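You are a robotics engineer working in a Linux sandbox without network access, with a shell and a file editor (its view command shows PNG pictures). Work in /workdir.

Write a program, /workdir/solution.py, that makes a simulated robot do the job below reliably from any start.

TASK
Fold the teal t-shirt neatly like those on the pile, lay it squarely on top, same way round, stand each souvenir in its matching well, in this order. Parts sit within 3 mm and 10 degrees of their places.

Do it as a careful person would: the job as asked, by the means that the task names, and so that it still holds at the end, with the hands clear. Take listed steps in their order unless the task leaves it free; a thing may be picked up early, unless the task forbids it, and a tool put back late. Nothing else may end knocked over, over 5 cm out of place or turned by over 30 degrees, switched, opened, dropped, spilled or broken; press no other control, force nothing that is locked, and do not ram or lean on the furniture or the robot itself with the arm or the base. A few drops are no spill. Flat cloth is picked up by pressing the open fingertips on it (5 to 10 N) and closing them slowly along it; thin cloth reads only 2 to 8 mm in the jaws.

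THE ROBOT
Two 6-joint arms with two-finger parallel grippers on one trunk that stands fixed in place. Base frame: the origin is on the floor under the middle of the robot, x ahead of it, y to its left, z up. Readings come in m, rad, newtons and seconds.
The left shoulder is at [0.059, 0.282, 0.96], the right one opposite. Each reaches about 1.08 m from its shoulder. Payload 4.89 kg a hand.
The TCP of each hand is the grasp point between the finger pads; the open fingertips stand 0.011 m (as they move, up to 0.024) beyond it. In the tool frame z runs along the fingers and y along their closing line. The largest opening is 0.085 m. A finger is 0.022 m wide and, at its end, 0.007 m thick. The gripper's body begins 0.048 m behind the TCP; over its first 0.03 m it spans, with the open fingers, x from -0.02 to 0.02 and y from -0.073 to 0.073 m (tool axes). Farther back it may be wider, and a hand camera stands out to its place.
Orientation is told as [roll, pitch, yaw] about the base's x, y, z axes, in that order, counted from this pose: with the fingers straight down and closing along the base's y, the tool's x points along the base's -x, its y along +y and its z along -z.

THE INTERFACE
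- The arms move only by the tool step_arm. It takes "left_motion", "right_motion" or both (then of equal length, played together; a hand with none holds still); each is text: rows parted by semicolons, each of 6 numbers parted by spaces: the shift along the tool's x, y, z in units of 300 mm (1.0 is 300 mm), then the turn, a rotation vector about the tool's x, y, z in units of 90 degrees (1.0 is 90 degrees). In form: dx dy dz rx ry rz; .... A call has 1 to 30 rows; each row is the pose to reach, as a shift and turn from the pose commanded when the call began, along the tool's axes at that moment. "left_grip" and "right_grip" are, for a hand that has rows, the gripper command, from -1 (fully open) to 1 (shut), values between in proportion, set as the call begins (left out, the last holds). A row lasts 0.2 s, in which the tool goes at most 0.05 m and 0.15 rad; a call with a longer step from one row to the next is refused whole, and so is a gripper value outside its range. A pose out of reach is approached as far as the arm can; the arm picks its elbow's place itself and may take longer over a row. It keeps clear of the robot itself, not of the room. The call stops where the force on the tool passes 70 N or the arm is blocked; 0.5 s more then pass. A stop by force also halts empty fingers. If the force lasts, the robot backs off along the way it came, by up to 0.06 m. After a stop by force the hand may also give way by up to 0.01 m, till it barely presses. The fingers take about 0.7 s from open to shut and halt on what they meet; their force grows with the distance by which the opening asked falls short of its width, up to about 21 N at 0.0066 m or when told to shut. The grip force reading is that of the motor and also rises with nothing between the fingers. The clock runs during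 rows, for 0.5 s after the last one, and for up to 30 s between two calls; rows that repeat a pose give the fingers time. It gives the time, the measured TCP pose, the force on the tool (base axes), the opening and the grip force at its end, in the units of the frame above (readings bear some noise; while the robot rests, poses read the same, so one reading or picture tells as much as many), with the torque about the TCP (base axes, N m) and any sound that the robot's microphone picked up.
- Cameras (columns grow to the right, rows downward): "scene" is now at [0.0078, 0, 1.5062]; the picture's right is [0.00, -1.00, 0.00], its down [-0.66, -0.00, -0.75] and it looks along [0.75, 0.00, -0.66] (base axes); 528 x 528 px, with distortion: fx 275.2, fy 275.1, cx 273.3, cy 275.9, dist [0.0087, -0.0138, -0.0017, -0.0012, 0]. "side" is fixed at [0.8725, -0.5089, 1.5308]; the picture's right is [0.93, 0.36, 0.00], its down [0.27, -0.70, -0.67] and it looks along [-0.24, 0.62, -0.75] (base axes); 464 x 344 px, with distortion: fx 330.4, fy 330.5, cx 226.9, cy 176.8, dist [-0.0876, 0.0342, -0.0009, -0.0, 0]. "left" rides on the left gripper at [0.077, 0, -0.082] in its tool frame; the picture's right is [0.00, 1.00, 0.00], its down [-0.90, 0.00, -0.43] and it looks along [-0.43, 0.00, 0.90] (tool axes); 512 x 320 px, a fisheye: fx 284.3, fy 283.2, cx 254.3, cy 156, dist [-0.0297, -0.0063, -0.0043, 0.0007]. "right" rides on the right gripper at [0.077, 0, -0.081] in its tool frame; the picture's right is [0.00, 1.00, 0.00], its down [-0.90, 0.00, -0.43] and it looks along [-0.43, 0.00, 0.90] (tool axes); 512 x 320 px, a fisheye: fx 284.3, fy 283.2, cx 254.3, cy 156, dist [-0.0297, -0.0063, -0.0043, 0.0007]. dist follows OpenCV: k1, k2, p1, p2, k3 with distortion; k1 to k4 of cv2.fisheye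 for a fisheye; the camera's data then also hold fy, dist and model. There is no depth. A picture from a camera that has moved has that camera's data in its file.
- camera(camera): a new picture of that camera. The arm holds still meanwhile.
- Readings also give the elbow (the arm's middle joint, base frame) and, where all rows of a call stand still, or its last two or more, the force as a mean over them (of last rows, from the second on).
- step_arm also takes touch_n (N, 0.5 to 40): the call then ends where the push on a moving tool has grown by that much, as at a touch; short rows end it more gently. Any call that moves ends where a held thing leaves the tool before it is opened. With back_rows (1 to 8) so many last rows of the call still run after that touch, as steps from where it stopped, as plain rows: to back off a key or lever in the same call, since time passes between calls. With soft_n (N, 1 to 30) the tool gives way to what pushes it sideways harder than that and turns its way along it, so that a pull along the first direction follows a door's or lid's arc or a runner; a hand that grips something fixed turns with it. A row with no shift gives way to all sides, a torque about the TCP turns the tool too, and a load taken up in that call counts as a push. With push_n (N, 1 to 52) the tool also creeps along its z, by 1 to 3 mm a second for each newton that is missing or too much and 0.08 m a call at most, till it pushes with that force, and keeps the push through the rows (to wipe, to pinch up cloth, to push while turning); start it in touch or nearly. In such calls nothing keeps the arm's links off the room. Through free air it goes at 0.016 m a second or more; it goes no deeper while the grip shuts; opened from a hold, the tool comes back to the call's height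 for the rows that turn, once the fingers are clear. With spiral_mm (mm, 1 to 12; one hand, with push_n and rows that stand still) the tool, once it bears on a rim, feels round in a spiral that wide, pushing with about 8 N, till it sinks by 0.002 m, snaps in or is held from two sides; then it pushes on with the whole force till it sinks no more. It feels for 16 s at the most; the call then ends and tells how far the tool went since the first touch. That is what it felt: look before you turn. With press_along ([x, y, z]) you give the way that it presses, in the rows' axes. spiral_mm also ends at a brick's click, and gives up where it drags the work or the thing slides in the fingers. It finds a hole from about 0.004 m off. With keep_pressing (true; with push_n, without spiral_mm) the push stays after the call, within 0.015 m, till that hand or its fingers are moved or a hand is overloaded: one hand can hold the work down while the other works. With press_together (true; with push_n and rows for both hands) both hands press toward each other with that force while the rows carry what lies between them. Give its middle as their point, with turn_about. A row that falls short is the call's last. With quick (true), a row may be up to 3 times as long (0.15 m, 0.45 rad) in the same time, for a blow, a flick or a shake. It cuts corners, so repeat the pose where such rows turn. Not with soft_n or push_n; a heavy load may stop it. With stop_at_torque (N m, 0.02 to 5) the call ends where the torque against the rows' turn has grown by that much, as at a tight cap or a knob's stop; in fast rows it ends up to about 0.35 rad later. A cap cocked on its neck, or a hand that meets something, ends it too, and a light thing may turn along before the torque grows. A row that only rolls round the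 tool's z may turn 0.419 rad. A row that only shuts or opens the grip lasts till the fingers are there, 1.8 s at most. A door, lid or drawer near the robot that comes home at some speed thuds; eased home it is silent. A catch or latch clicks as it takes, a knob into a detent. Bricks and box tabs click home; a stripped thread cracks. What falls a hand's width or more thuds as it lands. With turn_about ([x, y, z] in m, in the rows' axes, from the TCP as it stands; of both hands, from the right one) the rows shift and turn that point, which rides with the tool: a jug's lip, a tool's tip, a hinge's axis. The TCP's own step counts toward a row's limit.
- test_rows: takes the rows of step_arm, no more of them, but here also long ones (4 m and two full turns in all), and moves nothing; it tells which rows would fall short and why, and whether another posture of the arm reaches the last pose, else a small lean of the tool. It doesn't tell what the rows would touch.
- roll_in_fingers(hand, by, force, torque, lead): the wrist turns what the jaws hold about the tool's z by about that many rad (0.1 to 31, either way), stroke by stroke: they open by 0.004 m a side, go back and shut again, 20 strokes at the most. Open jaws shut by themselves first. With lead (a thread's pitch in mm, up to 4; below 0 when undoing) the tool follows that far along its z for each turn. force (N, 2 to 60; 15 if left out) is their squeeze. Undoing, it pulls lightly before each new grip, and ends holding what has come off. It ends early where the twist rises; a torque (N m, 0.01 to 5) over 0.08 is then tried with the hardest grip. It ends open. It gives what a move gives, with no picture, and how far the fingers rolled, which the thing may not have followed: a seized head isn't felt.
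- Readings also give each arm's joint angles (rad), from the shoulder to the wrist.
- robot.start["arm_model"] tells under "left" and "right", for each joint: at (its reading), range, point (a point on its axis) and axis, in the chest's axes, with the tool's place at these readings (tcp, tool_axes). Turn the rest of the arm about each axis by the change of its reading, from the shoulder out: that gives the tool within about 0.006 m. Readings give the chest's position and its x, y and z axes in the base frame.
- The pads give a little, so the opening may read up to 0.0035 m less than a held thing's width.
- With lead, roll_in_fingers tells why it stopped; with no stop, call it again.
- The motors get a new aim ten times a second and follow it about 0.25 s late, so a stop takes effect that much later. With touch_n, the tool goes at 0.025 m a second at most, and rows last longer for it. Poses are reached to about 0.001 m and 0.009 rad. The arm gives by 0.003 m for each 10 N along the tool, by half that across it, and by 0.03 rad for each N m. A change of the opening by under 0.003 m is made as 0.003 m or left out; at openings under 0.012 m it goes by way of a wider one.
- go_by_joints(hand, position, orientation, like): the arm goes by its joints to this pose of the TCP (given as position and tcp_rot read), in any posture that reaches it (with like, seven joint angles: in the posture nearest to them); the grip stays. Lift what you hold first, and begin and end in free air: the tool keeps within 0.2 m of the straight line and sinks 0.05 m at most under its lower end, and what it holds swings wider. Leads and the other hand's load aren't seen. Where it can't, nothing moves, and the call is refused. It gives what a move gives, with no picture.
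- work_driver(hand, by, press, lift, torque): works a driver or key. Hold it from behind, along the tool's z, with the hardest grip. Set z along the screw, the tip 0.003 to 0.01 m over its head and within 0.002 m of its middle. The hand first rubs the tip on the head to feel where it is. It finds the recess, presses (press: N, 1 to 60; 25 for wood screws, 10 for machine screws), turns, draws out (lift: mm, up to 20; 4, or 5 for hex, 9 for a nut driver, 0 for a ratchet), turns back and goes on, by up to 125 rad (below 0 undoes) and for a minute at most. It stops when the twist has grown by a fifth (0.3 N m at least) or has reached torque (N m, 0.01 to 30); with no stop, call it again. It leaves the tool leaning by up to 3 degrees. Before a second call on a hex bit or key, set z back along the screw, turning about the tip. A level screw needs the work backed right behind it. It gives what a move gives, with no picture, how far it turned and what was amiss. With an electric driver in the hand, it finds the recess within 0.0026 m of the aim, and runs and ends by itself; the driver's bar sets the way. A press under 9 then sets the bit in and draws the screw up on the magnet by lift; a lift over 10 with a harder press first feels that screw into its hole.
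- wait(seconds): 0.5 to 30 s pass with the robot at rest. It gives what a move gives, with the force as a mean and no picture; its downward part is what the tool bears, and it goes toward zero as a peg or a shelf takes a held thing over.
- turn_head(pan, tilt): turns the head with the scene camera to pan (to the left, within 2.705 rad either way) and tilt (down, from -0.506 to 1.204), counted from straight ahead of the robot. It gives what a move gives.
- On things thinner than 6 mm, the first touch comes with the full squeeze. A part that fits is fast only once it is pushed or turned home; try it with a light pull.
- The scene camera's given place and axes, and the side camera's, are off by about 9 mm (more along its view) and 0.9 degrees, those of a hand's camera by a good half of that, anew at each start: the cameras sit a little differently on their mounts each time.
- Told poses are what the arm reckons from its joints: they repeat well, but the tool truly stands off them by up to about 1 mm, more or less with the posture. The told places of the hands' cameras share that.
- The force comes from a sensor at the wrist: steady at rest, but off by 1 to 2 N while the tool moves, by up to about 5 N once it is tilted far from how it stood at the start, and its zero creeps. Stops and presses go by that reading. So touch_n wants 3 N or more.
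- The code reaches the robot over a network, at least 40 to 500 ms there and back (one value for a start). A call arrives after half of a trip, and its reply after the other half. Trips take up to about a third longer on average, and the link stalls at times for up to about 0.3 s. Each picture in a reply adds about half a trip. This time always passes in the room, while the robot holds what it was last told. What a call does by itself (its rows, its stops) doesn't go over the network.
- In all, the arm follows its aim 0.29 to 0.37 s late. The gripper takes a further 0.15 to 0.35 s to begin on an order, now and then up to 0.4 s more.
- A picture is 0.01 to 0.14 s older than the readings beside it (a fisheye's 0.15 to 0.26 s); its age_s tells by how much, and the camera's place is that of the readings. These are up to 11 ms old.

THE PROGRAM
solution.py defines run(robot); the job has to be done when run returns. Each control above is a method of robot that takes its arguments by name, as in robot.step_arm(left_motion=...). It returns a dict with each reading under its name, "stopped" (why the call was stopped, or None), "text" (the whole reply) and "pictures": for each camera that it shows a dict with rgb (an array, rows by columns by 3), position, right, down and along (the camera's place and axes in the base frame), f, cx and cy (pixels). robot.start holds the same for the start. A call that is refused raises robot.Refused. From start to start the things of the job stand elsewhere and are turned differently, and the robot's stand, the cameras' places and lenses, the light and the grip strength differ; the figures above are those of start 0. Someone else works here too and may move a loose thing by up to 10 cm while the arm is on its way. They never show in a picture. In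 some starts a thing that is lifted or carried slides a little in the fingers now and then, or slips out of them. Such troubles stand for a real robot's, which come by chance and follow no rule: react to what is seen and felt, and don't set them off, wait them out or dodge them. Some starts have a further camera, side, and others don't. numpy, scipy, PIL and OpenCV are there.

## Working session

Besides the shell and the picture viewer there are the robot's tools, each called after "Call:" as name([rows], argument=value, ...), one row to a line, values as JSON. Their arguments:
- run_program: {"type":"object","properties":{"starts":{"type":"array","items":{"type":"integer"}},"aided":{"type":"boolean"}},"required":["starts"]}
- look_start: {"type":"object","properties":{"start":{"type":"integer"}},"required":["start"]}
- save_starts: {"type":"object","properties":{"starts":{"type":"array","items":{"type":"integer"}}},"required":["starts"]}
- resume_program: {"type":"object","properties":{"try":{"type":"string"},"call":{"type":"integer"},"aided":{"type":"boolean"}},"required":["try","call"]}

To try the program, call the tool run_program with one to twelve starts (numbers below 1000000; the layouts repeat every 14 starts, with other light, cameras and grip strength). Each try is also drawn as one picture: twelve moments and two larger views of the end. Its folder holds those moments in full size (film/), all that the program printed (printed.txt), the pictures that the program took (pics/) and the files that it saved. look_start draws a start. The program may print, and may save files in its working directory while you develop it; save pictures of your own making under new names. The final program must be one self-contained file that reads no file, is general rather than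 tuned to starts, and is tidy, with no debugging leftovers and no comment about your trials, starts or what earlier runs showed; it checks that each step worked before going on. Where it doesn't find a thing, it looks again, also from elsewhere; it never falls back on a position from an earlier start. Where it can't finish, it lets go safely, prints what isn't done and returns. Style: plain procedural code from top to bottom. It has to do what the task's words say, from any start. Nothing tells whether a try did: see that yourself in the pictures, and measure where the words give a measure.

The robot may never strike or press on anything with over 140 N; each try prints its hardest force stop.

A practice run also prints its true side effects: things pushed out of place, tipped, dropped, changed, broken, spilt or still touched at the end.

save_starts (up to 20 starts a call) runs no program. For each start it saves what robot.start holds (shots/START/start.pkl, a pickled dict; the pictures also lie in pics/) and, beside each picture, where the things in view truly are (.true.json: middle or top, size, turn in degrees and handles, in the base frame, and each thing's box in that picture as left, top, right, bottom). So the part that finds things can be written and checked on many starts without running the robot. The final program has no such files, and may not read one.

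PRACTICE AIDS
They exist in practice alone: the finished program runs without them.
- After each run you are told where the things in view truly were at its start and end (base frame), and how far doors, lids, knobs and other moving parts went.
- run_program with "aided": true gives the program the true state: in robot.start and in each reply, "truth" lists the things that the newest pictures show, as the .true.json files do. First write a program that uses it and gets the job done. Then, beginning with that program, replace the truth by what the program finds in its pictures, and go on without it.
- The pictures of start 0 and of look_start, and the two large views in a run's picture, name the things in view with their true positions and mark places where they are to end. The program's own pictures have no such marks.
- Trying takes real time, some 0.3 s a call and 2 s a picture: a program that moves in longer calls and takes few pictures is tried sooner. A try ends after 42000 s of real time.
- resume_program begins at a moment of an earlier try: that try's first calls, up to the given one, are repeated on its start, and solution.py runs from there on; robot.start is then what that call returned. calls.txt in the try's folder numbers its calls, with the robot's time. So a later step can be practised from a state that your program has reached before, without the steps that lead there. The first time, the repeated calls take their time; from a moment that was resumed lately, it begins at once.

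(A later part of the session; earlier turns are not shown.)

```bash
cd /workdir; python3 -c "
import json,pickle
for s in range(14):
  for c in ['scene','left','right','side']:
    d=json.load(open(f'shots/{s}/pics/000_{c}.true.json'))
    for t in d['things']:
        if 'souv' not in t['name'] and t['name']!='teal t-shirt': print(s,c,t)
"; cat shots/8/pics/000_right.true.json
```

```text
8 scene {'name': 'folded teal t-shirt', 'centre': [0.745, -0.529, 0.771], 'size': [0.215, 0.244, 0.021], 'yaw': -77.0, 'tilt': 0, 'foot_top_z': [0.761, 0.781], 'box': [359, 256, 435, 301]}
8 scene {'name': 'folded teal t-shirt', 'centre': [0.758, -0.528, 0.75], 'size': [0.215, 0.244, 0.021], 'yaw': -80.0, 'tilt': 0, 'foot_top_z': [0.738, 0.762], 'box': [359, 265, 432, 303]}
8 left {'name': 'folded teal t-shirt', 'centre': [0.745, -0.529, 0.771], 'size': [0.215, 0.244, 0.021], 'yaw': -77.0, 'tilt': 0, 'foot_top_z': [0.761, 0.781], 'box': [-49, 125, -25, 201]}
8 left {'name': 'folded teal t-shirt', 'centre': [0.758, -0.528, 0.75], 'size': [0.215, 0.244, 0.021], 'yaw': -80.0, 'tilt': 0, 'foot_top_z': [0.738, 0.762], 'box': [-49, 106, -20, 199]}
8 right {'name': 'folded teal t-shirt', 'centre': [0.745, -0.529, 0.771], 'size': [0.215, 0.244, 0.021], 'yaw': -77.0, 'tilt': 0, 'foot_top_z': [0.761, 0.781], 'box': [33, 51, 175, 211]}
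8 right {'name': 'folded teal t-shirt', 'centre': [0.758, -0.528, 0.75], 'size': [0.215, 0.244, 0.021], 'yaw': -80.0, 'tilt': 0, 'foot_top_z': [0.738, 0.762], 'box': [119, 58, 174, 179]}
8 side {'name': 'folded teal t-shirt', 'centre': [0.745, -0.529, 0.771], 'size': [0.215, 0.244, 0.021], 'yaw': -77.0, 'tilt': 0, 'foot_top_z': [0.761, 0.781], 'box': [45, 341, 107, 358]}
8 side {'name': 'folded teal t-shirt', 'centre': [0.758, -0.528, 0.75], 'size': [0.215, 0.244, 0.021], 'yaw': -80.0, 'tilt': 0, 'foot_top_z': [0.738, 0.762]}
9 scene {'name': 'folded teal t-shirt', 'centre': [0.854, -0.488, 0.771], 'size': [0.215, 0.244, 0.021], 'yaw': -58.0, 'tilt': 0, 'foot_top_z': [0.761, 0.781], 'box': [339, 281, 405, 321]}
9 left {'name': 'folded teal t-shirt', 'centre': [0.854, -0.488, 0.771], 'size': [0.215, 0.244, 0.021], 'yaw': -58.0, 'tilt': 0, 'foot_top_z': [0.761, 0.781], 'box': [-50, 148, -1, 232]}
9 right {'name': 'folded teal t-shirt', 'centre': [0.854, -0.488, 0.771], 'size': [0.215, 0.244, 0.021], 'yaw': -58.0, 'tilt': 0, 'foot_top_z': [0.761, 0.781], 'box': [44, 155, 186, 271]}
9 side {'name': 'folded teal t-shirt', 'centre': [0.854, -0.488, 0.771], 'size': [0.215, 0.244, 0.021], 'yaw': -58.0, 'tilt': 0, 'foot_top_z': [0.761, 0.781], 'box': [-11, 321, 34, 356]}
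11 scene {'name': 'folded teal t-shirt', 'centre': [0.812, -0.707, 0.771], 'size': [0.215, 0.244, 0.021], 'yaw': -77.0, 'tilt': 0, 'foot_top_z': [0.761, 0.781], 'box': [345, 232, 409, 269]}
11 left {'name': 'folded teal t-shirt', 'centre': [0.812, -0.707, 0.771], 'size': [0.215, 0.244, 0.021], 'yaw': -77.0, 'tilt': 0, 'foot_top_z': [0.761, 0.781], 'box': [-49, 141, 2, 218]}
11 right {'name': 'folded teal t-shirt', 'centre': [0.812, -0.707, 0.771], 'size': [0.215, 0.244, 0.021], 'yaw': -77.0, 'tilt': 0, 'foot_top_z': [0.761, 0.781], 'box': [42, 133, 175, 258]}
11 side {'name': 'folded teal t-shirt', 'centre': [0.812, -0.707, 0.771], 'size': [0.215, 0.244, 0.021], 'yaw': -77.0, 'tilt': 0, 'foot_top_z': [0.761, 0.781], 'box': [87, 102, 163, 143]}
{"time_s": 0.0, "things": [{"name": "teal t-shirt", "centre": [0.85, -0.216, 0.766], "corners": [[0.79, -0.079, 0.748], [0.743, -0.288, 0.745], [0.899, -0.341, 0.77], [0.948, -0.147, 0.743]], "top_z": 0.82, "own_corners": [[0.805, -0.255, 0.746], [0.815, -0.202, 0.742], [0.87, -0.245, 0.741], [0.803, -0.078, 0.747]], "lies_open": 0.2, "neck": [0.876, -0.167, 0.742], "box": [217, 133, 380, 257]}, {"name": "souvenir stand", "centre": [0.823, 0.086, 0.747], "size": [0.096, 0.144, 0.014], "yaw": -4.0, "tilt": 0, "foot_top_z": [0.74, 0.754], "box": [411, 152, 481, 209]}, {"name": "white souvenir pawn", "centre": [0.82, 0.266, 0.762], "size": [0.028, 0.028, 0.044], "yaw": 59.0, "tilt": 0, "foot_top_z": [0.74, 0.784], "box": [495, 169, 512, 188]}, {"name": "yellow souvenir cube", "centre": [0.883, 0.304, 0.752], "size": [0.025, 0.025, 0.025], "yaw": 54.0, "tilt": 0, "foot_top_z": [0.74, 0.765], "box": [494, 190, 509, 210]}, {"name": "red souvenir house", "centre": [0.711, 0.308, 0.758], "size": [0.036, 0.024, 0.036], "yaw": -83.0, "tilt":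 0, "foot_top_z": [0.74, 0.776], "box": [516, 124, 534, 142]}, {"name": "purple souvenir tower", "centre": [0.64, 0.168, 0.767], "size": [0.016, 0.016, 0.054], "yaw": 102.0, "tilt": 0, "foot_top_z": [0.74, 0.794], "box": [491, 86, 513, 104]}, {"name": "orange souvenir vase", "centre": [0.636, 0.23, 0.763], "size": [0.026, 0.026, 0.046], "yaw": 82.0, "tilt": 0, "foot_top_z": [0.74, 0.786], "box": [508, 87, 528, 106]}, {"name": "folded teal t-shirt", "centre": [0.745, -0.529, 0.771], "size": [0.215, 0.244, 0.021], "yaw": -77.0, "tilt": 0, "foot_top_z": [0.761, 0.781], "box": [33, 51, 175, 211]}, {"name": "folded teal t-shirt", "centre": [0.758, -0.528, 0.75], "size": [0.215, 0.244, 0.021], "yaw": -80.0, "tilt": 0, "foot_top_z": [0.738, 0.762], "box": [119, 58, 174, 179]}]}
```

```bash
cd /workdir; cat > solution.py <<'EOF'
import numpy as np, pickle
from scipy.spatial.transform import Rotation as Ro
R0 = np.diag([-1.0, 1.0, -1.0])
def rotm(rpy): return Ro.from_euler('xyz', rpy).as_matrix() @ R0
def run(robot):
    st = robot.start
    cur = {h: (np.array(st[h + '_position']), rotm(st[h + '_tcp_rot'])) for h in ('left', 'right')}
    def move(tg, **kw):
        n = 1
        for h, (p, R) in tg.items():
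            p0, Rr = cur[h]
            n = max(n, int(np.ceil(np.linalg.norm(np.array(p) - p0) / 0.045)), int(np.ceil(Ro.from_matrix(Rr.T @ R).magnitude() / 0.14)))
        a = {}
        for h, (p, R) in tg.items():
            p0, Rr = cur[h]
            d = Rr.T @ (np.array(p) - p0) / 0.3
            w = Ro.from_matrix(Rr.T @ R).as_rotvec() / (np.pi / 2)
            a[h + '_motion'] = ';'.join(' '.join('%.5f' % v for v in np.r_[d, w] * (i + 1) / n) for i in range(n))
            cur[h] = (np.array(p), R)
        r = robot.step_arm(**a, **kw)
        return r
    def shot(name, c):
        r = robot.camera(camera=c)
        pickle.dump(r, open(name + '.pkl', 'wb'))
        return r
    T = {t['name']: t for t in st['truth']}
    print(st['truth'])
    def look(h, c, height, pitch=0.443):
        R = rotm([0, pitch, 0])
        cam = R @ np.array([0.077, 0, -0.082])
        p = np.array([c[0], c[1], 0.74 + height]) - cam
        r = move({h: (p, R)})
        print(r['text'], list(r['pictures']))
        return r
    look('right', T['teal t-shirt']['centre'], 0.3)
    shot('shirt', 'right')
    look('right', T['folded teal t-shirt']['centre'], 0.3)
    shot('pile', 'right')
    look('left', T['souvenir stand']['centre'], 0.2)
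    shot('stand', 'left')
    look('left', [0.7,0.26], 0.25)
    shot('souv', 'left')
    r=robot.turn_head(pan=-0.3, tilt=0.8)
    print(r['text'], list(r['pictures']))
    shot('sc', 'scene')
EOF
```

```text
(no output)
```

Call:
run_program(starts=[8], aided=true)

```text
start 8: the program ran to its end; ended at 11 s after 10 calls; force stops 0; side effects: none; picture: runs/003_start8/film.png
truly, at the start (base frame, m): teal t-shirt middle [0.85, -0.216, 0.766], its own corners (two of the hem, then the upper outer ends) [[0.805, -0.255, 0.746], [0.815, -0.202, 0.742], [0.87, -0.245, 0.741], [0.803, -0.078, 0.747]], the middle of its top edge [0.876, -0.167, 0.742], 20% lying open; souvenir stand middle [0.823, 0.086, 0.747], turned -4.0 degrees; white souvenir pawn middle [0.82, 0.266, 0.762], turned 59.0 degrees; yellow souvenir cube middle [0.883, 0.304, 0.752], turned 54.0 degrees; red souvenir house middle [0.711, 0.308, 0.758], turned -83.0 degrees; purple souvenir tower middle [0.64, 0.168, 0.767], turned 102.0 degrees; orange souvenir vase middle [0.636, 0.23, 0.763], turned 82.0 degrees; folded teal t-shirt middle [0.745, -0.529, 0.771], turned -77.0 degrees; folded teal t-shirt middle [0.758, -0.528, 0.75], turned -80.0 degrees
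truly, at the end (base frame, m): teal t-shirt middle [0.85, -0.216, 0.766], its own corners (two of the hem, then the upper outer ends) [[0.805, -0.255, 0.746], [0.815, -0.202, 0.742], [0.87, -0.245, 0.741], [0.803, -0.078, 0.747]], the middle of its top edge [0.876, -0.167, 0.742], 20% lying open; souvenir stand middle [0.823, 0.086, 0.747], turned -4.0 degrees; white souvenir pawn middle [0.82, 0.266, 0.762], turned 59.0 degrees; yellow souvenir cube middle [0.883, 0.304, 0.752], turned 54.0 degrees; red souvenir house middle [0.711, 0.308, 0.758], turned -83.0 degrees; purple souvenir tower middle [0.64, 0.168, 0.767], turned 102.0 degrees; orange souvenir vase middle [0.636, 0.23, 0.763], turned 82.0 degrees; folded teal t-shirt middle [0.745, -0.529, 0.771], turned -77.0 degrees; folded teal t-shirt middle [0.758, -0.528, 0.75], turned -80.0 degrees
.065, 0.761] []
t: 7.3
left_position: [0.8247, 0.1194, 0.8624]
left_tcp_rot: [-0.002, 0.367, 0.0]
left_force: [0.2, -0.6, -0.4]
left_ft_torque: [0.1, 0.05, -0.05]
left_grip_width: 0.085
left_gripper_force: 0.1
left_joint angles: [0.19, 1.321, 0.0, 0.099, 1.059, 1.501, 0.178]
left_elbow: [0.463, 0.3348, 1.0651]
left hand out of reach, approached as far as the arm can: row 7 (row 7: joint 3 at its end (1 is at the shoulder); short by 0.012 m and 0.017 rad)
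right_position: [0.7453, -0.5426, 0.9495]
right_tcp_rot: [0.0, 0.342, 0.0]
right_force: [0.2, 0.3, 0.7]
right_ft_torque: [-0.05, -0.02, 0.01]
right_grip_width: 0.085
right_gripper_force: 0.0
right_joint angles: [-0.332, 0.73, 0.0, 1.014, 1.421, 1.681, -0.314]
right_elbow: [0.3298, -0.5059, 1.2771]
left joints allow a turn about the tool's z of: [3.142, -2.793]
chest position: [0.0, 0.0, 0.9601]
chest axes: [[1.0, -0.0001, 0.0], [0.0001, 1.0, 0.0], [0.0, 0.0, 1.0]]
head pan, tilt: [-0.065, 0.761] []
t: 9.4
left_position: [0.6979, 0.2938, 0.9027]
left_tcp_rot: [-0.005, 0.365, 0.0]
left_force: [0.5, -0.6, -0.5]
left_ft_torque: [0.13, 0.1, -0.05]
left_grip_width: 0.085
left_gripper_force: 0.0
left_joint angles: [-0.012, 0.658, 0.0, 1.255, 1.55, 1.571, -0.012]
left_elbow: [0.3198, 0.416, 1.2959]
right_position: [0.7453, -0.5424, 0.9494]
right_tcp_rot: [0.0, 0.342, 0.0]
right_force: [-0.1, 0.3, 0.3]
right_ft_torque: [-0.05, -0.05, 0.01]
right_grip_width: 0.085
right_gripper_force: 0.1
right_joint angles: [-0.332, 0.73, 0.0, 1.014, 1.421, 1.681, -0.314]
right_elbow: [0.3298, -0.5059, 1.2771]
left joints allow a turn about the tool's z of: [2.967, -2.967]
chest position: [0.0, 0.0001, 0.9601]
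chest axes: [[1.0, 0.0002, 0.0], [-0.0002, 1.0, 0.0], [0.0, 0.0, 1.0]]
head pan, tilt: [-0.065, 0.761] []
t: 10.7
left_position: [0.6985, 0.2931, 0.9026]
left_tcp_rot: [-0.001, 0.367, 0.0]
left_force: [0.2, -0.9, -0.6]
left_ft_torque: [0.14, 0.06, -0.06]
left_grip_width: 0.085
left_gripper_force: 0.1
left_joint angles: [-0.01, 0.661, 0.0, 1.251, 1.546, 1.573, -0.01]
left_elbow: [0.3209, 0.416, 1.296]
right_position: [0.7454, -0.5426, 0.9493]
right_tcp_rot: [0.0, 0.342, 0.0]
right_force: [-0.2, 0.1, 0.0]
right_ft_torque: [-0.02, -0.04, 0.0]
right_grip_width: 0.085
right_gripper_force: 0.0
right_joint angles: [-0.332, 0.73, 0.0, 1.014, 1.421, 1.681, -0.314]
right_elbow: [0.3298, -0.5059, 1.2771]
chest position: [0.0, 0.0, 0.9601]
chest axes: [[1.0, 0.0, 0.0], [0.0, 1.0, 0.0], [0.0, 0.0, 1.0]]
head pan, tilt: [-0.298, 0.799] []
```

View /workdir/runs/002_start8/pics/000_scene.png

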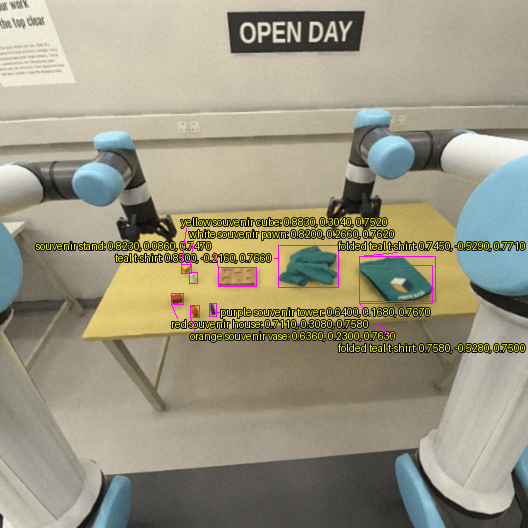

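```bash
cd /workdir; ls -R runs/003_start8; cat runs/003_start8/calls.txt; head -c 5000 runs/003_start8/printed.txt; python3 -c "
import pickle, cv2, numpy as np
ims=[]
for n in ['shirt','pile','stand','souv']:
    r=pickle.load(open(f'runs/003_start8/{n}.pkl','rb'))
    p=list(r['pictures'].values())[0]
    ims.append(cv2.resize(p['rgb'],None,fx=1.8,fy=1.8,interpolation=cv2.INTER_CUBIC))
cv2.imwrite('v/a.png',np.vstack([np.hstack(ims[:2]),np.hstack(ims[2:])])[...,::-1])
"
```

```text
runs/003_start8:
calls.txt
film
film.png
pics
pile.pkl
printed.txt
sc.pkl
shirt.pkl
solution.py
souv.pkl
stand.pkl

runs/003_start8/film:
00_0s.png
01_0s.png
02_7s.png
03_7s.png
04_7s.png
05_7s.png
06_11s.png
07_11s.png
08_11s.png
09_11s.png
10_11s.png
11_11s.png

runs/003_start8/pics:
000_left.json
000_left.png
000_right.json
000_right.png
000_scene.json
000_scene.png
000_side.json
000_side.png
002_right.json
002_right.png
004_right.json
004_right.png
007_left.json
007_left.png
009_left.json
009_left.png
011_scene.json
011_scene.png
1 2.0 s step_arm
2 2.1 s camera
3 4.7 s step_arm
4 4.8 s camera
5 7.3 s step_arm
6 7.4 s camera
7 9.4 s step_arm
8 9.5 s camera
9 10.7 s turn_head
10 10.8 s camera
[{'name': 'teal t-shirt', 'centre': [0.85, -0.216, 0.766], 'corners': [[0.79, -0.079, 0.748], [0.743, -0.288, 0.745], [0.899, -0.341, 0.77], [0.948, -0.147, 0.743]], 'top_z': 0.82, 'own_corners': [[0.805, -0.255, 0.746], [0.815, -0.202, 0.742], [0.87, -0.245, 0.741], [0.803, -0.078, 0.747]], 'lies_open': 0.2, 'neck': [0.876, -0.167, 0.742]}, {'name': 'souvenir stand', 'centre': [0.823, 0.086, 0.747], 'size': [0.096, 0.144, 0.014], 'yaw': -4.0, 'tilt': 0, 'foot_top_z': [0.74, 0.754]}, {'name': 'white souvenir pawn', 'centre': [0.82, 0.266, 0.762], 'size': [0.028, 0.028, 0.044], 'yaw': 59.0, 'tilt': 0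, 'foot_top_z': [0.74, 0.784]}, {'name': 'yellow souvenir cube', 'centre': [0.883, 0.304, 0.752], 'size': [0.025, 0.025, 0.025], 'yaw': 54.0, 'tilt': 0, 'foot_top_z': [0.74, 0.765]}, {'name': 'red souvenir house', 'centre': [0.711, 0.308, 0.758], 'size': [0.036, 0.024, 0.036], 'yaw': -83.0, 'tilt': 0, 'foot_top_z': [0.74, 0.776]}, {'name': 'purple souvenir tower', 'centre': [0.64, 0.168, 0.767], 'size': [0.016, 0.016, 0.054], 'yaw': 102.0, 'tilt': 0, 'foot_top_z': [0.74, 0.794]}, {'name': 'orange souvenir vase', 'centre': [0.636, 0.23, 0.763], 'size': [0.026, 0.026, 0.046], 'yaw': 82.0, 'tilt': 0, 'foot_top_z': [0.74, 0.786]}, {'name': 'folded teal t-shirt', 'centre': [0.745, -0.529, 0.771], 'size': [0.215, 0.244, 0.021], 'yaw': -77.0, 'tilt': 0, 'foot_top_z': [0.761, 0.781]}, {'name': 'folded teal t-shirt', 'centre': [0.758, -0.528, 0.75], 'size': [0.215, 0.244, 0.021], 'yaw': -80.0, 'tilt': 0, 'foot_top_z': [0.738, 0.762]}]
t: 2.0
left_position: [0.6645, 0.2966, 1.0265]
left_tcp_rot: [-0.002, 0.0, 0.001]
left_force: [0.0, 0.3, -0.5]
left_ft_torque: [-0.05, 0.01, 0.0]
left_grip_width: 0.085
left_gripper_force: 0.1
left_joint angles: [-0.017, 0.293, 0.0, 1.531, 1.824, 1.569, -0.016]
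left_elbow: [0.183, 0.415, 1.3671]
right_position: [0.8368, -0.2301, 0.9582]
right_tcp_rot: [0.0, 0.337, 0.002]
right_force: [-0.7, 0.0, 1.0]
right_ft_torque: [-0.01, -0.16, -0.02]
right_grip_width: 0.085
right_gripper_force: 0.0
right_joint angles: [0.065, 1.192, 0.0, 0.115, 0.969, 1.55, 0.059]
right_elbow: [0.4541, -0.387, 1.1171]
right hand out of reach, approached as far as the arm can: row 5 (row 5: joint 3 at its end (1 is at the shoulder); short by 0.014 m and 0.035 rad)
right joints allow a turn about the tool's z of: [2.967, -2.967]
chest position: [-0.0001, 0.0, 0.9601]
chest axes: [[1.0, 0.0001, 0.0001], [-0.0001, 1.0, 0.0], [-0.0001, 0.0, 1.0]]
head pan, tilt: [-0.065, 0.761] []
t: 4.7
left_position: [0.6645, 0.296, 1.0265]
left_tcp_rot: [-0.002, 0.0, 0.001]
left_force: [-0.8, 0.7, -0.1]
left_ft_torque: [-0.09, -0.09, 0.0]
left_grip_width: 0.085
left_gripper_force: 0.0
left_joint angles: [-0.017, 0.293, 0.0, 1.531, 1.822, 1.571, -0.016]
left_elbow: [0.183, 0.415, 1.3671]
right_position: [0.7452, -0.5429, 0.9493]
right_tcp_rot: [0.0, 0.34, 0.0]
right_force: [-0.1, 0.1, 0.8]
right_ft_torque: [-0.03, -0.07, 0.01]
right_grip_width: 0.085
right_gripper_force: 0.1
right_joint angles: [-0.332, 0.73, 0.0, 1.014, 1.421, 1.679, -0.314]
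right_elbow: [0.3298, -0.5059, 1.2771]
right joints allow a turn about the tool's z of: [3.316, -2.618]
chest position: [0.0, 0.0, 0.9601]
chest axes: [[1.0, -0.0002, 0.0], [0.0002, 1.0, 0.0], [0.0, 0.0, 1.0]]
head pan, tilt: [-0.065, 0.761] []
t: 7.3
left_position: [0.8247, 0.1194, 0.8624]
left_tcp_rot: [-0.002, 0.367, 0.0]
left_force: [0.2, -0.6, -0.4]
left_ft_torque: [0.1, 0.05, -0.05]
left_grip_width: 0.085
left_gripper_force: 0.1
left_joint angles: [0.19, 1.321, 0.0, 0.099, 1.059, 1.501, 0.178]
left_elbow: [0.463, 0.3348, 1.0651]
left hand out of reach, approached as far as the arm can: row 7 (row 7: joint 3 at its end (1 is at the shoulder); short by 0.012 m and 0.017 rad)
right_position: [0.7453, -0.5426, 0.9495]
right_tcp_rot: [0.0, 0.342, 0.0]
right_force: [0.2, 0.3, 0.7]
right_ft_torque: [-0.05, -0.02, 0.01]
right_grip_width: 0.085
right_gripper_force: 0.0
right_joint angles: [-0.332, 0.73, 0.0, 1.014, 1.421, 1.681, -0.314]
right_elbow: [0.3298, -0.5059, 1.2771]
left joints allow a turn about the tool's z of: [3.142, -2.793]
chest position: [0.0, 0.0, 0.9601]
chest axes: [[1.0, -0.0001, 0.0], [0.0001, 1.0, 0.0], [0.0, 0.0, 1.0]]
head pan, tilt: [-0.065, 0.761] []
t: 9.4
left_position: [0.6979, 0.2938, 0.9027]
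left_tcp_rot: [-0.005, 0.365, 0.0]
left_force: [0.5, -0.6, -0.5]
left_ft_torque: [0.13, 0.1, -0.05]
left_grip_width: 0.085
left_gripper_force: 0.0
left_joint angles: [-0.012, 0.658, 0.0, 1.255, 1.55, 1.571, -0.012]
left_elbow: [0.3198, 0.416, 1.2959]
right_position: [0.7453, -0.5424, 0.9494]
right_tcp_rot: [0.0, 0.342, 0.0]
right_force: [-0.1, 0.3, 0.3]
right_ft_torque: [-0.05, -0.05, 0.01]
right_grip_width: 0.085
right_gripper_force: 0.1
right_joint angles: [-0.332, 0.73, 0.0, 1.014, 1.421, 1.681, -0.314]
right_elbow: [0.3298, -0.5059, 1.2771]
left joints allow a turn about the tool's z of: [2.967, -2.967]
chest position: [0.0, 0.0001, 0.9601]
chest axes: [[1.0, 0.0002, 0.0], [-0.0002,
```

View /workdir/v/a.png

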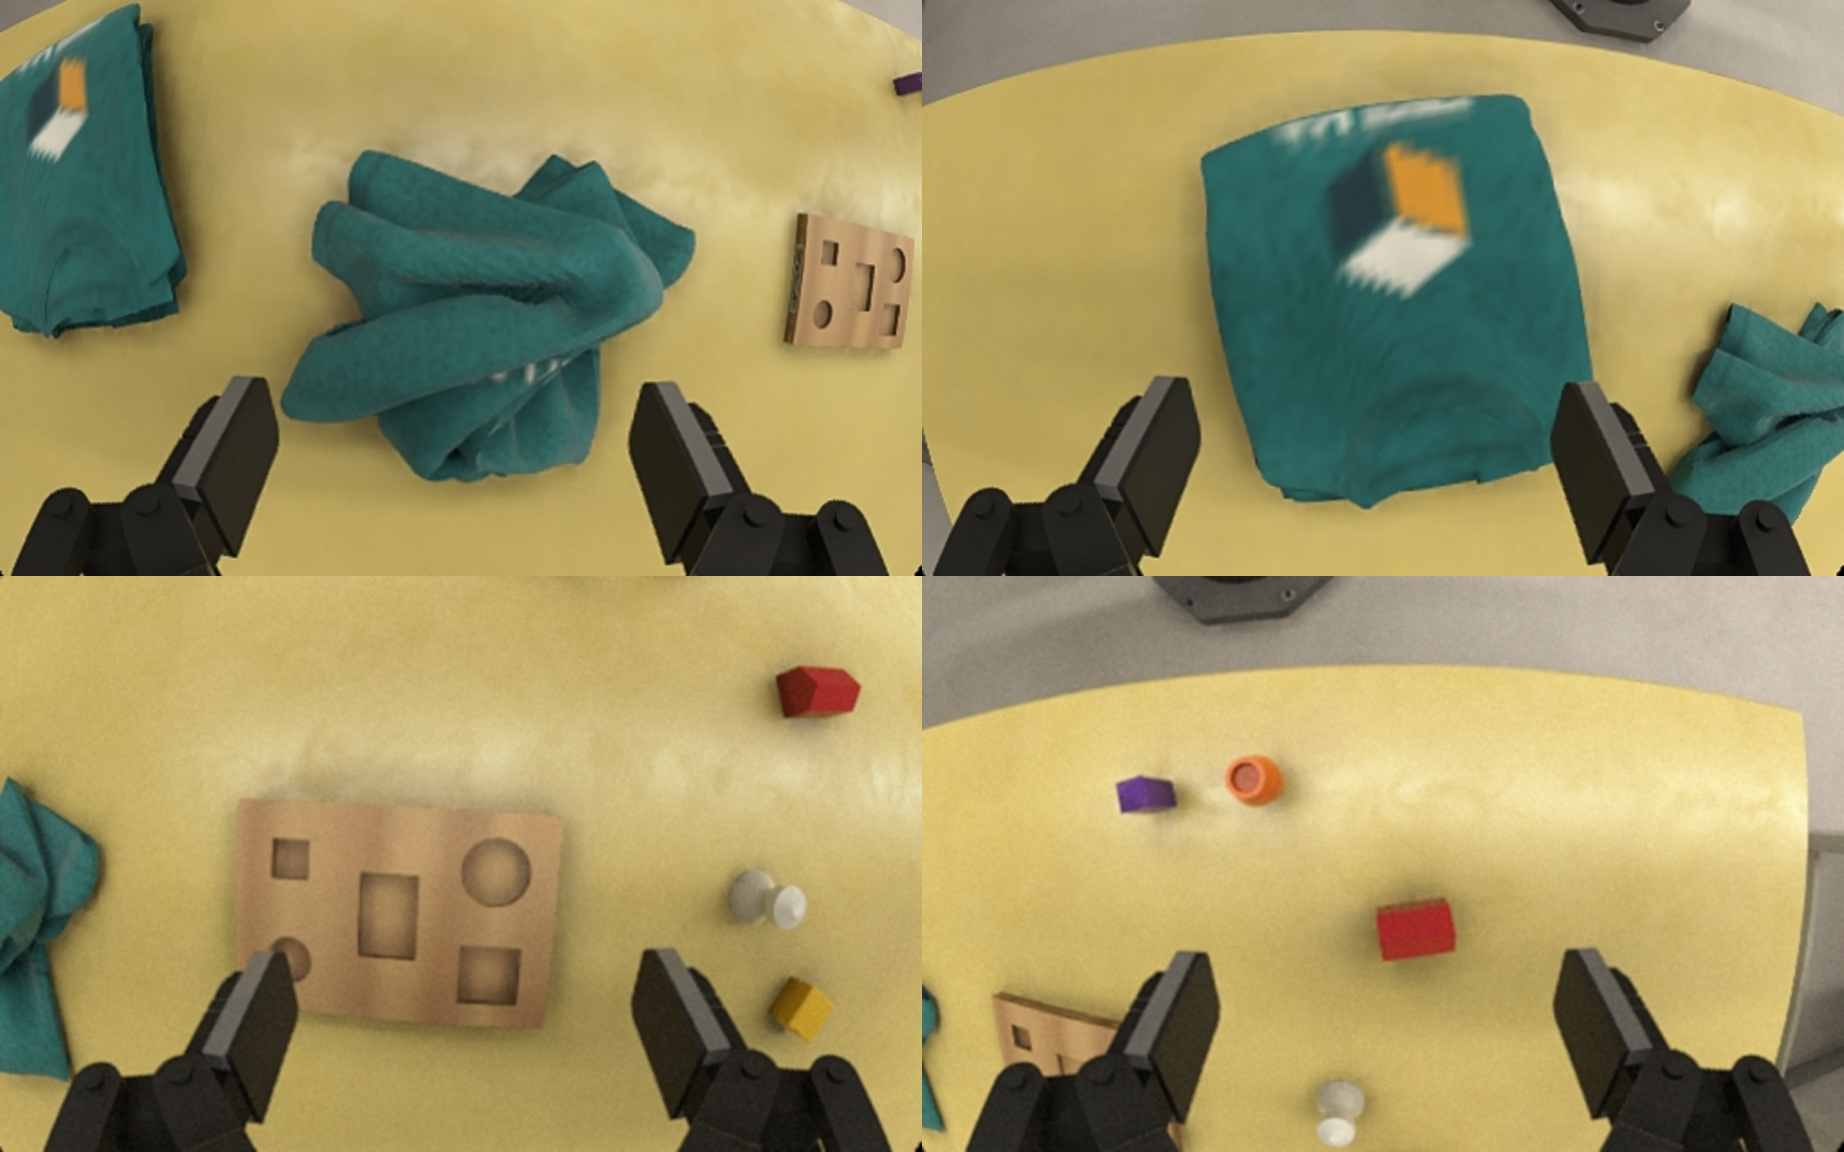

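```bash
cd /workdir; mkdir -p dev; cat > dev/lib.py <<'EOF'
import numpy as np, pickle, time, cv2
from scipy.spatial.transform import Rotation as Ro
R0 = np.diag([-1.0, 1.0, -1.0])
HANDS = ('left', 'right')
S = {}
def A(*v): return np.array(v, float)
def unit(v): v = np.asarray(v, float); return v / max(np.linalg.norm(v), 1e-12)
def rotm(rpy): return Ro.from_euler('xyz', rpy).as_matrix() @ R0
def rotv(v): return Ro.from_rotvec(np.asarray(v, float)).as_matrix()
def down(yaw=0.0, pitch=0.0, roll=0.0): return rotm([roll, pitch, yaw])
def frame(z, y):
    z = unit(z); y = unit(np.asarray(y, float) - z * np.dot(y, z))
    return np.c_[np.cross(y, z), y, z]
def meas(h, r=None):
    r = r or S['r']
    return np.array(r[h + '_position']), rotm(r[h + '_tcp_rot'])
def init(robot):
    S['robot'] = robot; S['r'] = robot.start; S['n'] = 0
    S['cmd'] = {h: meas(h) for h in HANDS}
    S['t0'] = time.time()
def call(name, **kw):
    r = getattr(S['robot'], name)(**kw)
    if 'left_position' in r: S['r'] = r
    return r
def notes(r):
    keys = ('_position', '_tcp_rot', '_force', '_torque', '_width', '_joint', '_elbow', 'chest', 'head pan', 'joints allow', 't: ')
    return [l for l in r['text'].split('\n') if not (any(k in l[:26] for k in keys[:-1]) or l.startswith('t: '))]
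def interp(a, b, s):
    w = Ro.from_matrix(a[1].T @ b[1]).as_rotvec()
    return a[0] + (b[0] - a[0]) * s, a[1] @ rotv(w * s)
def send(paths, grips=None, **kw):
    a = {}
    for h, path in paths.items():
        p0, Rr = S['cmd'][h]
        a[h + '_motion'] = ';'.join(' '.join('%.5f' % v for v in np.r_[Rr.T @ (p - p0) / 0.3, Ro.from_matrix(Rr.T @ R).as_rotvec() / (np.pi / 2)]) for p, R in path)
        if grips and h in grips: a[h + '_grip'] = float(np.clip(1 - 2 * grips[h] / 0.085, -1, 1))
    r = call('step_arm', **a, **kw)
    for h, path in paths.items():
        m = meas(h)
        ok = not r['stopped'] and 'push_n' not in kw and np.linalg.norm(m[0] - path[-1][0]) < 0.006 and Ro.from_matrix(m[1].T @ path[-1][1]).magnitude() < 0.03
        S['cmd'][h] = path[-1] if ok else m
    nt = notes(r)
    if nt or r['stopped']: print('   [%.1f]' % r['t'], r['stopped'], nt)
    return r
def move(tg, v=0.2, w=0.6, grips=None, hold=0, **kw):
    """tg: hand -> pose or list of poses (same count)"""
    tg = {h: (t if isinstance(t, list) else [t]) for h, t in tg.items()}
    paths = {h: [] for h in tg}
    last = {h: S['cmd'][h] for h in tg}
    for i in range(len(next(iter(tg.values())))):
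        n = 1
        nx = {h: (np.array(tg[h][i][0], float) if tg[h][i][0] is not None else last[h][0], tg[h][i][1] if tg[h][i][1] is not None else last[h][1]) for h in tg}
        for h in tg:
            n = max(n, int(np.ceil(np.linalg.norm(nx[h][0] - last[h][0]) / (v * 0.2) - 1e-6)), int(np.ceil(Ro.from_matrix(last[h][1].T @ nx[h][1]).magnitude() / (w * 0.2) - 1e-6)))
        for h in tg:
            paths[h] += [interp(last[h], nx[h], (k + 1) / n) for k in range(n)]
            last[h] = nx[h]
    for h in tg: paths[h] += [last[h]] * hold
    n = len(next(iter(paths.values())))
    for i in range(0, n, 30):
        r = send({h: p[i:i + 30] for h, p in paths.items()}, grips, **kw)
        grips = None
        if r['stopped'] or any(S['cmd'][h] is not paths[h][min(i + 29, n - 1)] for h in tg): break
    return r
def grip(g, rows=1, **kw):
    return send({h: [S['cmd'][h]] * rows for h in g}, g, **kw)
def shot(c, name=None):
    r = call('camera', camera=c)
    p = r['pictures'][c]
    S['n'] += 1
    pickle.dump(dict(p, truth=r.get('truth'), state={k: v for k, v in S['r'].items() if k not in ('pictures', 'truth', 'text')}), open('s%02d_%s.pkl' % (S['n'], name or c), 'wb'))
    return p
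def status(tag=''):
    r = S['r']
    print(tag, 't=%.1f real=%.0f' % (r['t'], time.time() - S['t0']), *['%s p=%s F=%s w=%.4f gf=%s' % (h[0], np.round(r[h + '_position'], 3).tolist(), r[h + '_force'], r[h + '_grip_width'], r[h + '_gripper_force']) for h in HANDS])
def truth(name='teal t-shirt'):
    for t in S['r'].get('truth') or []:
        if t['name'] == name: return t
EOF
cat > dev/mk.sh <<'EOF'
#!/bin/bash
cd /workdir; cat dev/lib.py - > solution.py; python3 -c "import ast;ast.parse(open('/workdir/solution.py').read())"
EOF
chmod +x dev/mk.sh
cat > dev/show.py <<'EOF'
import sys, glob, pickle, cv2, numpy as np, os
def tile(ims, cols):
    H=max(i.shape[0] for i in ims); W=max(i.shape[1] for i in ims)
    ims=[np.pad(i,((0,H-i.shape[0]),(0,W-i.shape[1]),(0,0))) for i in ims]
    while len(ims)%cols: ims.append(ims[0]*0)
    return np.vstack([np.hstack(ims[i:i+cols]) for i in range(0,len(ims),cols)])
if __name__=='__main__':
    d=sorted(glob.glob('/workdir/runs/*'))[-1] if sys.argv[1]=='last' else glob.glob('/workdir/runs/%s*'%sys.argv[1])[0]
    pat=sys.argv[2] if len(sys.argv)>2 else ''
    cols=int(sys.argv[3]) if len(sys.argv)>3 else 3
    sc=float(sys.argv[4]) if len(sys.argv)>4 else 1
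    ims=[]
    import re
    for f in sorted(glob.glob(d+'/s[0-9]*.pkl')):
        if not re.search(pat,os.path.basename(f)): continue
        p=pickle.load(open(f,'rb')); im=p['rgb']
        if im.shape[0]==528: im=im[92:436]
        im=cv2.resize(im,None,fx=sc,fy=sc,interpolation=cv2.INTER_CUBIC if sc>1 else cv2.INTER_AREA)
        cv2.putText(im,os.path.basename(f)[:-4],(3,14),0,0.5,(255,0,0),1); ims.append(im)
    cv2.imwrite('/workdir/v/a.png',tile(ims,cols)[...,::-1]); print(d,len(ims))
EOF
dev/mk.sh <<'EOF'
def run(robot):
    init(robot)
    c = np.array(truth()['own_corners'][3]); cc=np.array(truth()['centre'])
    d = unit((cc-c)*[1,1,0])
    p = c + d*0.03
    R = down(0)
    move({'right': (A(p[0],p[1],0.80), R), 'left': (A(0.5,0.45,1.1), down(0))}, grips={'right':0.05})
    shot('right'); status()
    move({'right': (A(p[0],p[1],0.74), R)}, touch_n=5); status('touch')
    grip({'right':0.05}, rows=4, push_n=7); status('push')
    shot('right')
    for w in (0.04,0.03,0.02,0.0):
        grip({'right':w}, rows=2, push_n=7); status('close')
    shot('right')
    move({'right': (A(p[0],p[1],0.85), R)}, v=0.1); status('lift')
    shot('right'); shot('scene')
    move({'right': (A(0.75,-0.2,1.5), down(0,-1.2))}); status('lift')
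    call('turn_head', pan=-0.25, tilt=0.45)
    shot('scene'); shot('side'); shot('right'); print(truth()); status()
EOF
```

```text
(no output)
```

Call:
run_program(starts=[8], aided=true)

```text
start 8: the program ran to its end; ended at 27 s after 18 calls; force stops 0; side effects: od tee is still touched; picture: runs/004_start8/film.png
truly, at the start (base frame, m): teal t-shirt middle [0.85, -0.216, 0.766], its own corners (two of the hem, then the upper outer ends) [[0.805, -0.255, 0.746], [0.815, -0.202, 0.742], [0.87, -0.245, 0.741], [0.803, -0.078, 0.747]], the middle of its top edge [0.876, -0.167, 0.742], 20% lying open; souvenir stand middle [0.823, 0.086, 0.747], turned -4.0 degrees; white souvenir pawn middle [0.82, 0.266, 0.762], turned 59.0 degrees; yellow souvenir cube middle [0.883, 0.304, 0.752], turned 54.0 degrees; red souvenir house middle [0.711, 0.308, 0.758], turned -83.0 degrees; purple souvenir tower middle [0.64, 0.168, 0.767], turned 102.0 degrees; orange souvenir vase middle [0.636, 0.23, 0.763], turned 82.0 degrees; folded teal t-shirt middle [0.745, -0.529, 0.771], turned -77.0 degrees; folded teal t-shirt middle [0.758, -0.528, 0.75], turned -80.0 degrees
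truly, at the end (base frame, m): teal t-shirt middle [0.793, -0.2, 1.339], its own corners (two of the hem, then the upper outer ends) [[0.738, -0.203, 1.292], [0.787, -0.158, 1.234], [0.81, -0.227, 1.153], [0.692, -0.151, 1.283]], the middle of its top edge [0.846, -0.176, 1.234], 12% lying open; souvenir stand middle [0.823, 0.086, 0.747], turned -4.0 degrees; white souvenir pawn middle [0.82, 0.266, 0.762], turned 59.0 degrees; yellow souvenir cube middle [0.883, 0.304, 0.752], turned 54.0 degrees; red souvenir house middle [0.711, 0.308, 0.758], turned -83.0 degrees; purple souvenir tower middle [0.64, 0.168, 0.767], turned 102.0 degrees; orange souvenir vase middle [0.636, 0.23, 0.763], turned 82.0 degrees
-0.7] w=0.0850 gf=0.1 r p=[0.813, -0.108, 0.8] F=[-0.3, -0.3, -0.1] w=0.0503 gf=0.3
   [5.7] stopped in row 2 (right hand): the force on the tool changed by as much as was asked; the commanded pose now lies on the row's line, as far along as the tool got ["stopped in row 2 (right hand): the force on the tool changed by as much as was asked; the commanded pose now lies on the row's line, as far along as the tool got"]
touch t=5.7 real=54 l p=[0.5, 0.45, 1.1] F=[0.6, 0.2, -0.2] w=0.0850 gf=0.1 r p=[0.813, -0.107, 0.774] F=[-0.3, -0.5, 2.5] w=0.0503 gf=0.6
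   [7.3] None ['left_mean force: [0.48, 0.14, -0.2]', 'right_mean force: [-0.14, -0.12, 4.77]']
push t=7.3 real=84 l p=[0.5, 0.45, 1.1] F=[0.4, 0.2, -0.3] w=0.0850 gf=0.2 r p=[0.813, -0.107, 0.773] F=[-0.1, -0.6, 6.0] w=0.0507 gf=0.8
   [9.2] None ['left_mean force: [0.47, 0.17, -0.22]', 'right_mean force: [0.07, -2.14, 7.67]']
close t=9.2 real=125 l p=[0.5, 0.45, 1.1] F=[0.4, 0.1, -0.2] w=0.0850 gf=0.1 r p=[0.814, -0.108, 0.774] F=[0.2, -1.4, 8.0] w=0.0398 gf=1.2
   [10.7] None ['left_mean force: [0.52, 0.16, -0.22]', 'right_mean force: [0.28, -2.07, 7.88]']
close t=10.7 real=160 l p=[0.5, 0.45, 1.1] F=[0.4, 0.1, -0.4] w=0.0850 gf=0.2 r p=[0.814, -0.108, 0.775] F=[0.7, -1.6, 7.3] w=0.0300 gf=1.8
   [12.2] None ['left_mean force: [0.5, 0.16, -0.2]', 'right_mean force: [-0.07, -2.73, 7.84]']
close t=12.2 real=194 l p=[0.5, 0.45, 1.1] F=[0.5, 0.2, -0.1] w=0.0850 gf=0.2 r p=[0.814, -0.108, 0.776] F=[0.2, -2.9, 7.8] w=0.0207 gf=1.8
   [18.2] None ['left_mean force: [0.49, 0.18, -0.22]', 'right_mean force: [0.0, -1.17, 7.15]']
close t=18.2 real=328 l p=[0.5, 0.45, 1.1] F=[0.2, 0.1, -0.2] w=0.0850 gf=0.0 r p=[0.813, -0.108, 0.776] F=[0.2, -1.2, 7.1] w=0.0047 gf=5.6
lift t=20.7 real=365 l p=[0.5, 0.45, 1.1] F=[0.6, 0.2, -0.3] w=0.0850 gf=0.1 r p=[0.812, -0.105, 0.846] F=[-0.5, -0.5, -0.7] w=0.0039 gf=3.6
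lift t=25.0 real=427 l p=[0.5, 0.45, 1.1] F=[-0.1, 0.2, 0.0] w=0.0850 gf=0.0 r p=[0.754, -0.197, 1.497] F=[4.4, -0.5, -2.3] w=0.0035 gf=2.8
{'name': 'teal t-shirt', 'centre': [0.794, -0.201, 1.339], 'corners': [[0.895, -0.166, 1.267], [0.688, -0.158, 1.295], [0.758, -0.297, 1.302], [0.896, -0.238, 1.197]], 'top_z': 1.51, 'own_corners': [[0.739, -0.203, 1.292], [0.789, -0.159, 1.234], [0.813, -0.229, 1.153], [0.694, -0.15, 1.282]], 'lies_open': 0.12, 'neck': [0.848, -0.177, 1.235]}
 t=26.3 real=447 l p=[0.5, 0.45, 1.1] F=[0.0, 0.1, 0.2] w=0.0850 gf=0.0 r p=[0.754, -0.198, 1.497] F=[4.7, -0.3, -2.6] w=0.0035 gf=3.1
```

```bash
cd /workdir; python3 dev/show.py last; cat runs/$(ls runs | tail -1)/printed.txt
```

```text
/workdir/runs/004_start8 8
 t=3.4 real=21 l p=[0.5, 0.45, 1.1] F=[0.7, 0.1, -0.7] w=0.0850 gf=0.1 r p=[0.813, -0.108, 0.8] F=[-0.3, -0.3, -0.1] w=0.0503 gf=0.3
   [5.7] stopped in row 2 (right hand): the force on the tool changed by as much as was asked; the commanded pose now lies on the row's line, as far along as the tool got ["stopped in row 2 (right hand): the force on the tool changed by as much as was asked; the commanded pose now lies on the row's line, as far along as the tool got"]
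touch t=5.7 real=54 l p=[0.5, 0.45, 1.1] F=[0.6, 0.2, -0.2] w=0.0850 gf=0.1 r p=[0.813, -0.107, 0.774] F=[-0.3, -0.5, 2.5] w=0.0503 gf=0.6
   [7.3] None ['left_mean force: [0.48, 0.14, -0.2]', 'right_mean force: [-0.14, -0.12, 4.77]']
push t=7.3 real=84 l p=[0.5, 0.45, 1.1] F=[0.4, 0.2, -0.3] w=0.0850 gf=0.2 r p=[0.813, -0.107, 0.773] F=[-0.1, -0.6, 6.0] w=0.0507 gf=0.8
   [9.2] None ['left_mean force: [0.47, 0.17, -0.22]', 'right_mean force: [0.07, -2.14, 7.67]']
close t=9.2 real=125 l p=[0.5, 0.45, 1.1] F=[0.4, 0.1, -0.2] w=0.0850 gf=0.1 r p=[0.814, -0.108, 0.774] F=[0.2, -1.4, 8.0] w=0.0398 gf=1.2
   [10.7] None ['left_mean force: [0.52, 0.16, -0.22]', 'right_mean force: [0.28, -2.07, 7.88]']
close t=10.7 real=160 l p=[0.5, 0.45, 1.1] F=[0.4, 0.1, -0.4] w=0.0850 gf=0.2 r p=[0.814, -0.108, 0.775] F=[0.7, -1.6, 7.3] w=0.0300 gf=1.8
   [12.2] None ['left_mean force: [0.5, 0.16, -0.2]', 'right_mean force: [-0.07, -2.73, 7.84]']
close t=12.2 real=194 l p=[0.5, 0.45, 1.1] F=[0.5, 0.2, -0.1] w=0.0850 gf=0.2 r p=[0.814, -0.108, 0.776] F=[0.2, -2.9, 7.8] w=0.0207 gf=1.8
   [18.2] None ['left_mean force: [0.49, 0.18, -0.22]', 'right_mean force: [0.0, -1.17, 7.15]']
close t=18.2 real=328 l p=[0.5, 0.45, 1.1] F=[0.2, 0.1, -0.2] w=0.0850 gf=0.0 r p=[0.813, -0.108, 0.776] F=[0.2, -1.2, 7.1] w=0.0047 gf=5.6
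lift t=20.7 real=365 l p=[0.5, 0.45, 1.1] F=[0.6, 0.2, -0.3] w=0.0850 gf=0.1 r p=[0.812, -0.105, 0.846] F=[-0.5, -0.5, -0.7] w=0.0039 gf=3.6
lift t=25.0 real=427 l p=[0.5, 0.45, 1.1] F=[-0.1, 0.2, 0.0] w=0.0850 gf=0.0 r p=[0.754, -0.197, 1.497] F=[4.4, -0.5, -2.3] w=0.0035 gf=2.8
{'name': 'teal t-shirt', 'centre': [0.794, -0.201, 1.339], 'corners': [[0.895, -0.166, 1.267], [0.688, -0.158, 1.295], [0.758, -0.297, 1.302], [0.896, -0.238, 1.197]], 'top_z': 1.51, 'own_corners': [[0.739, -0.203, 1.292], [0.789, -0.159, 1.234], [0.813, -0.229, 1.153], [0.694, -0.15, 1.282]], 'lies_open': 0.12, 'neck': [0.848, -0.177, 1.235]}
 t=26.3 real=447 l p=[0.5, 0.45, 1.1] F=[0.0, 0.1, 0.2] w=0.0850 gf=0.0 r p=[0.754, -0.198, 1.497] F=[4.7, -0.3, -2.6] w=0.0035 gf=3.1
```

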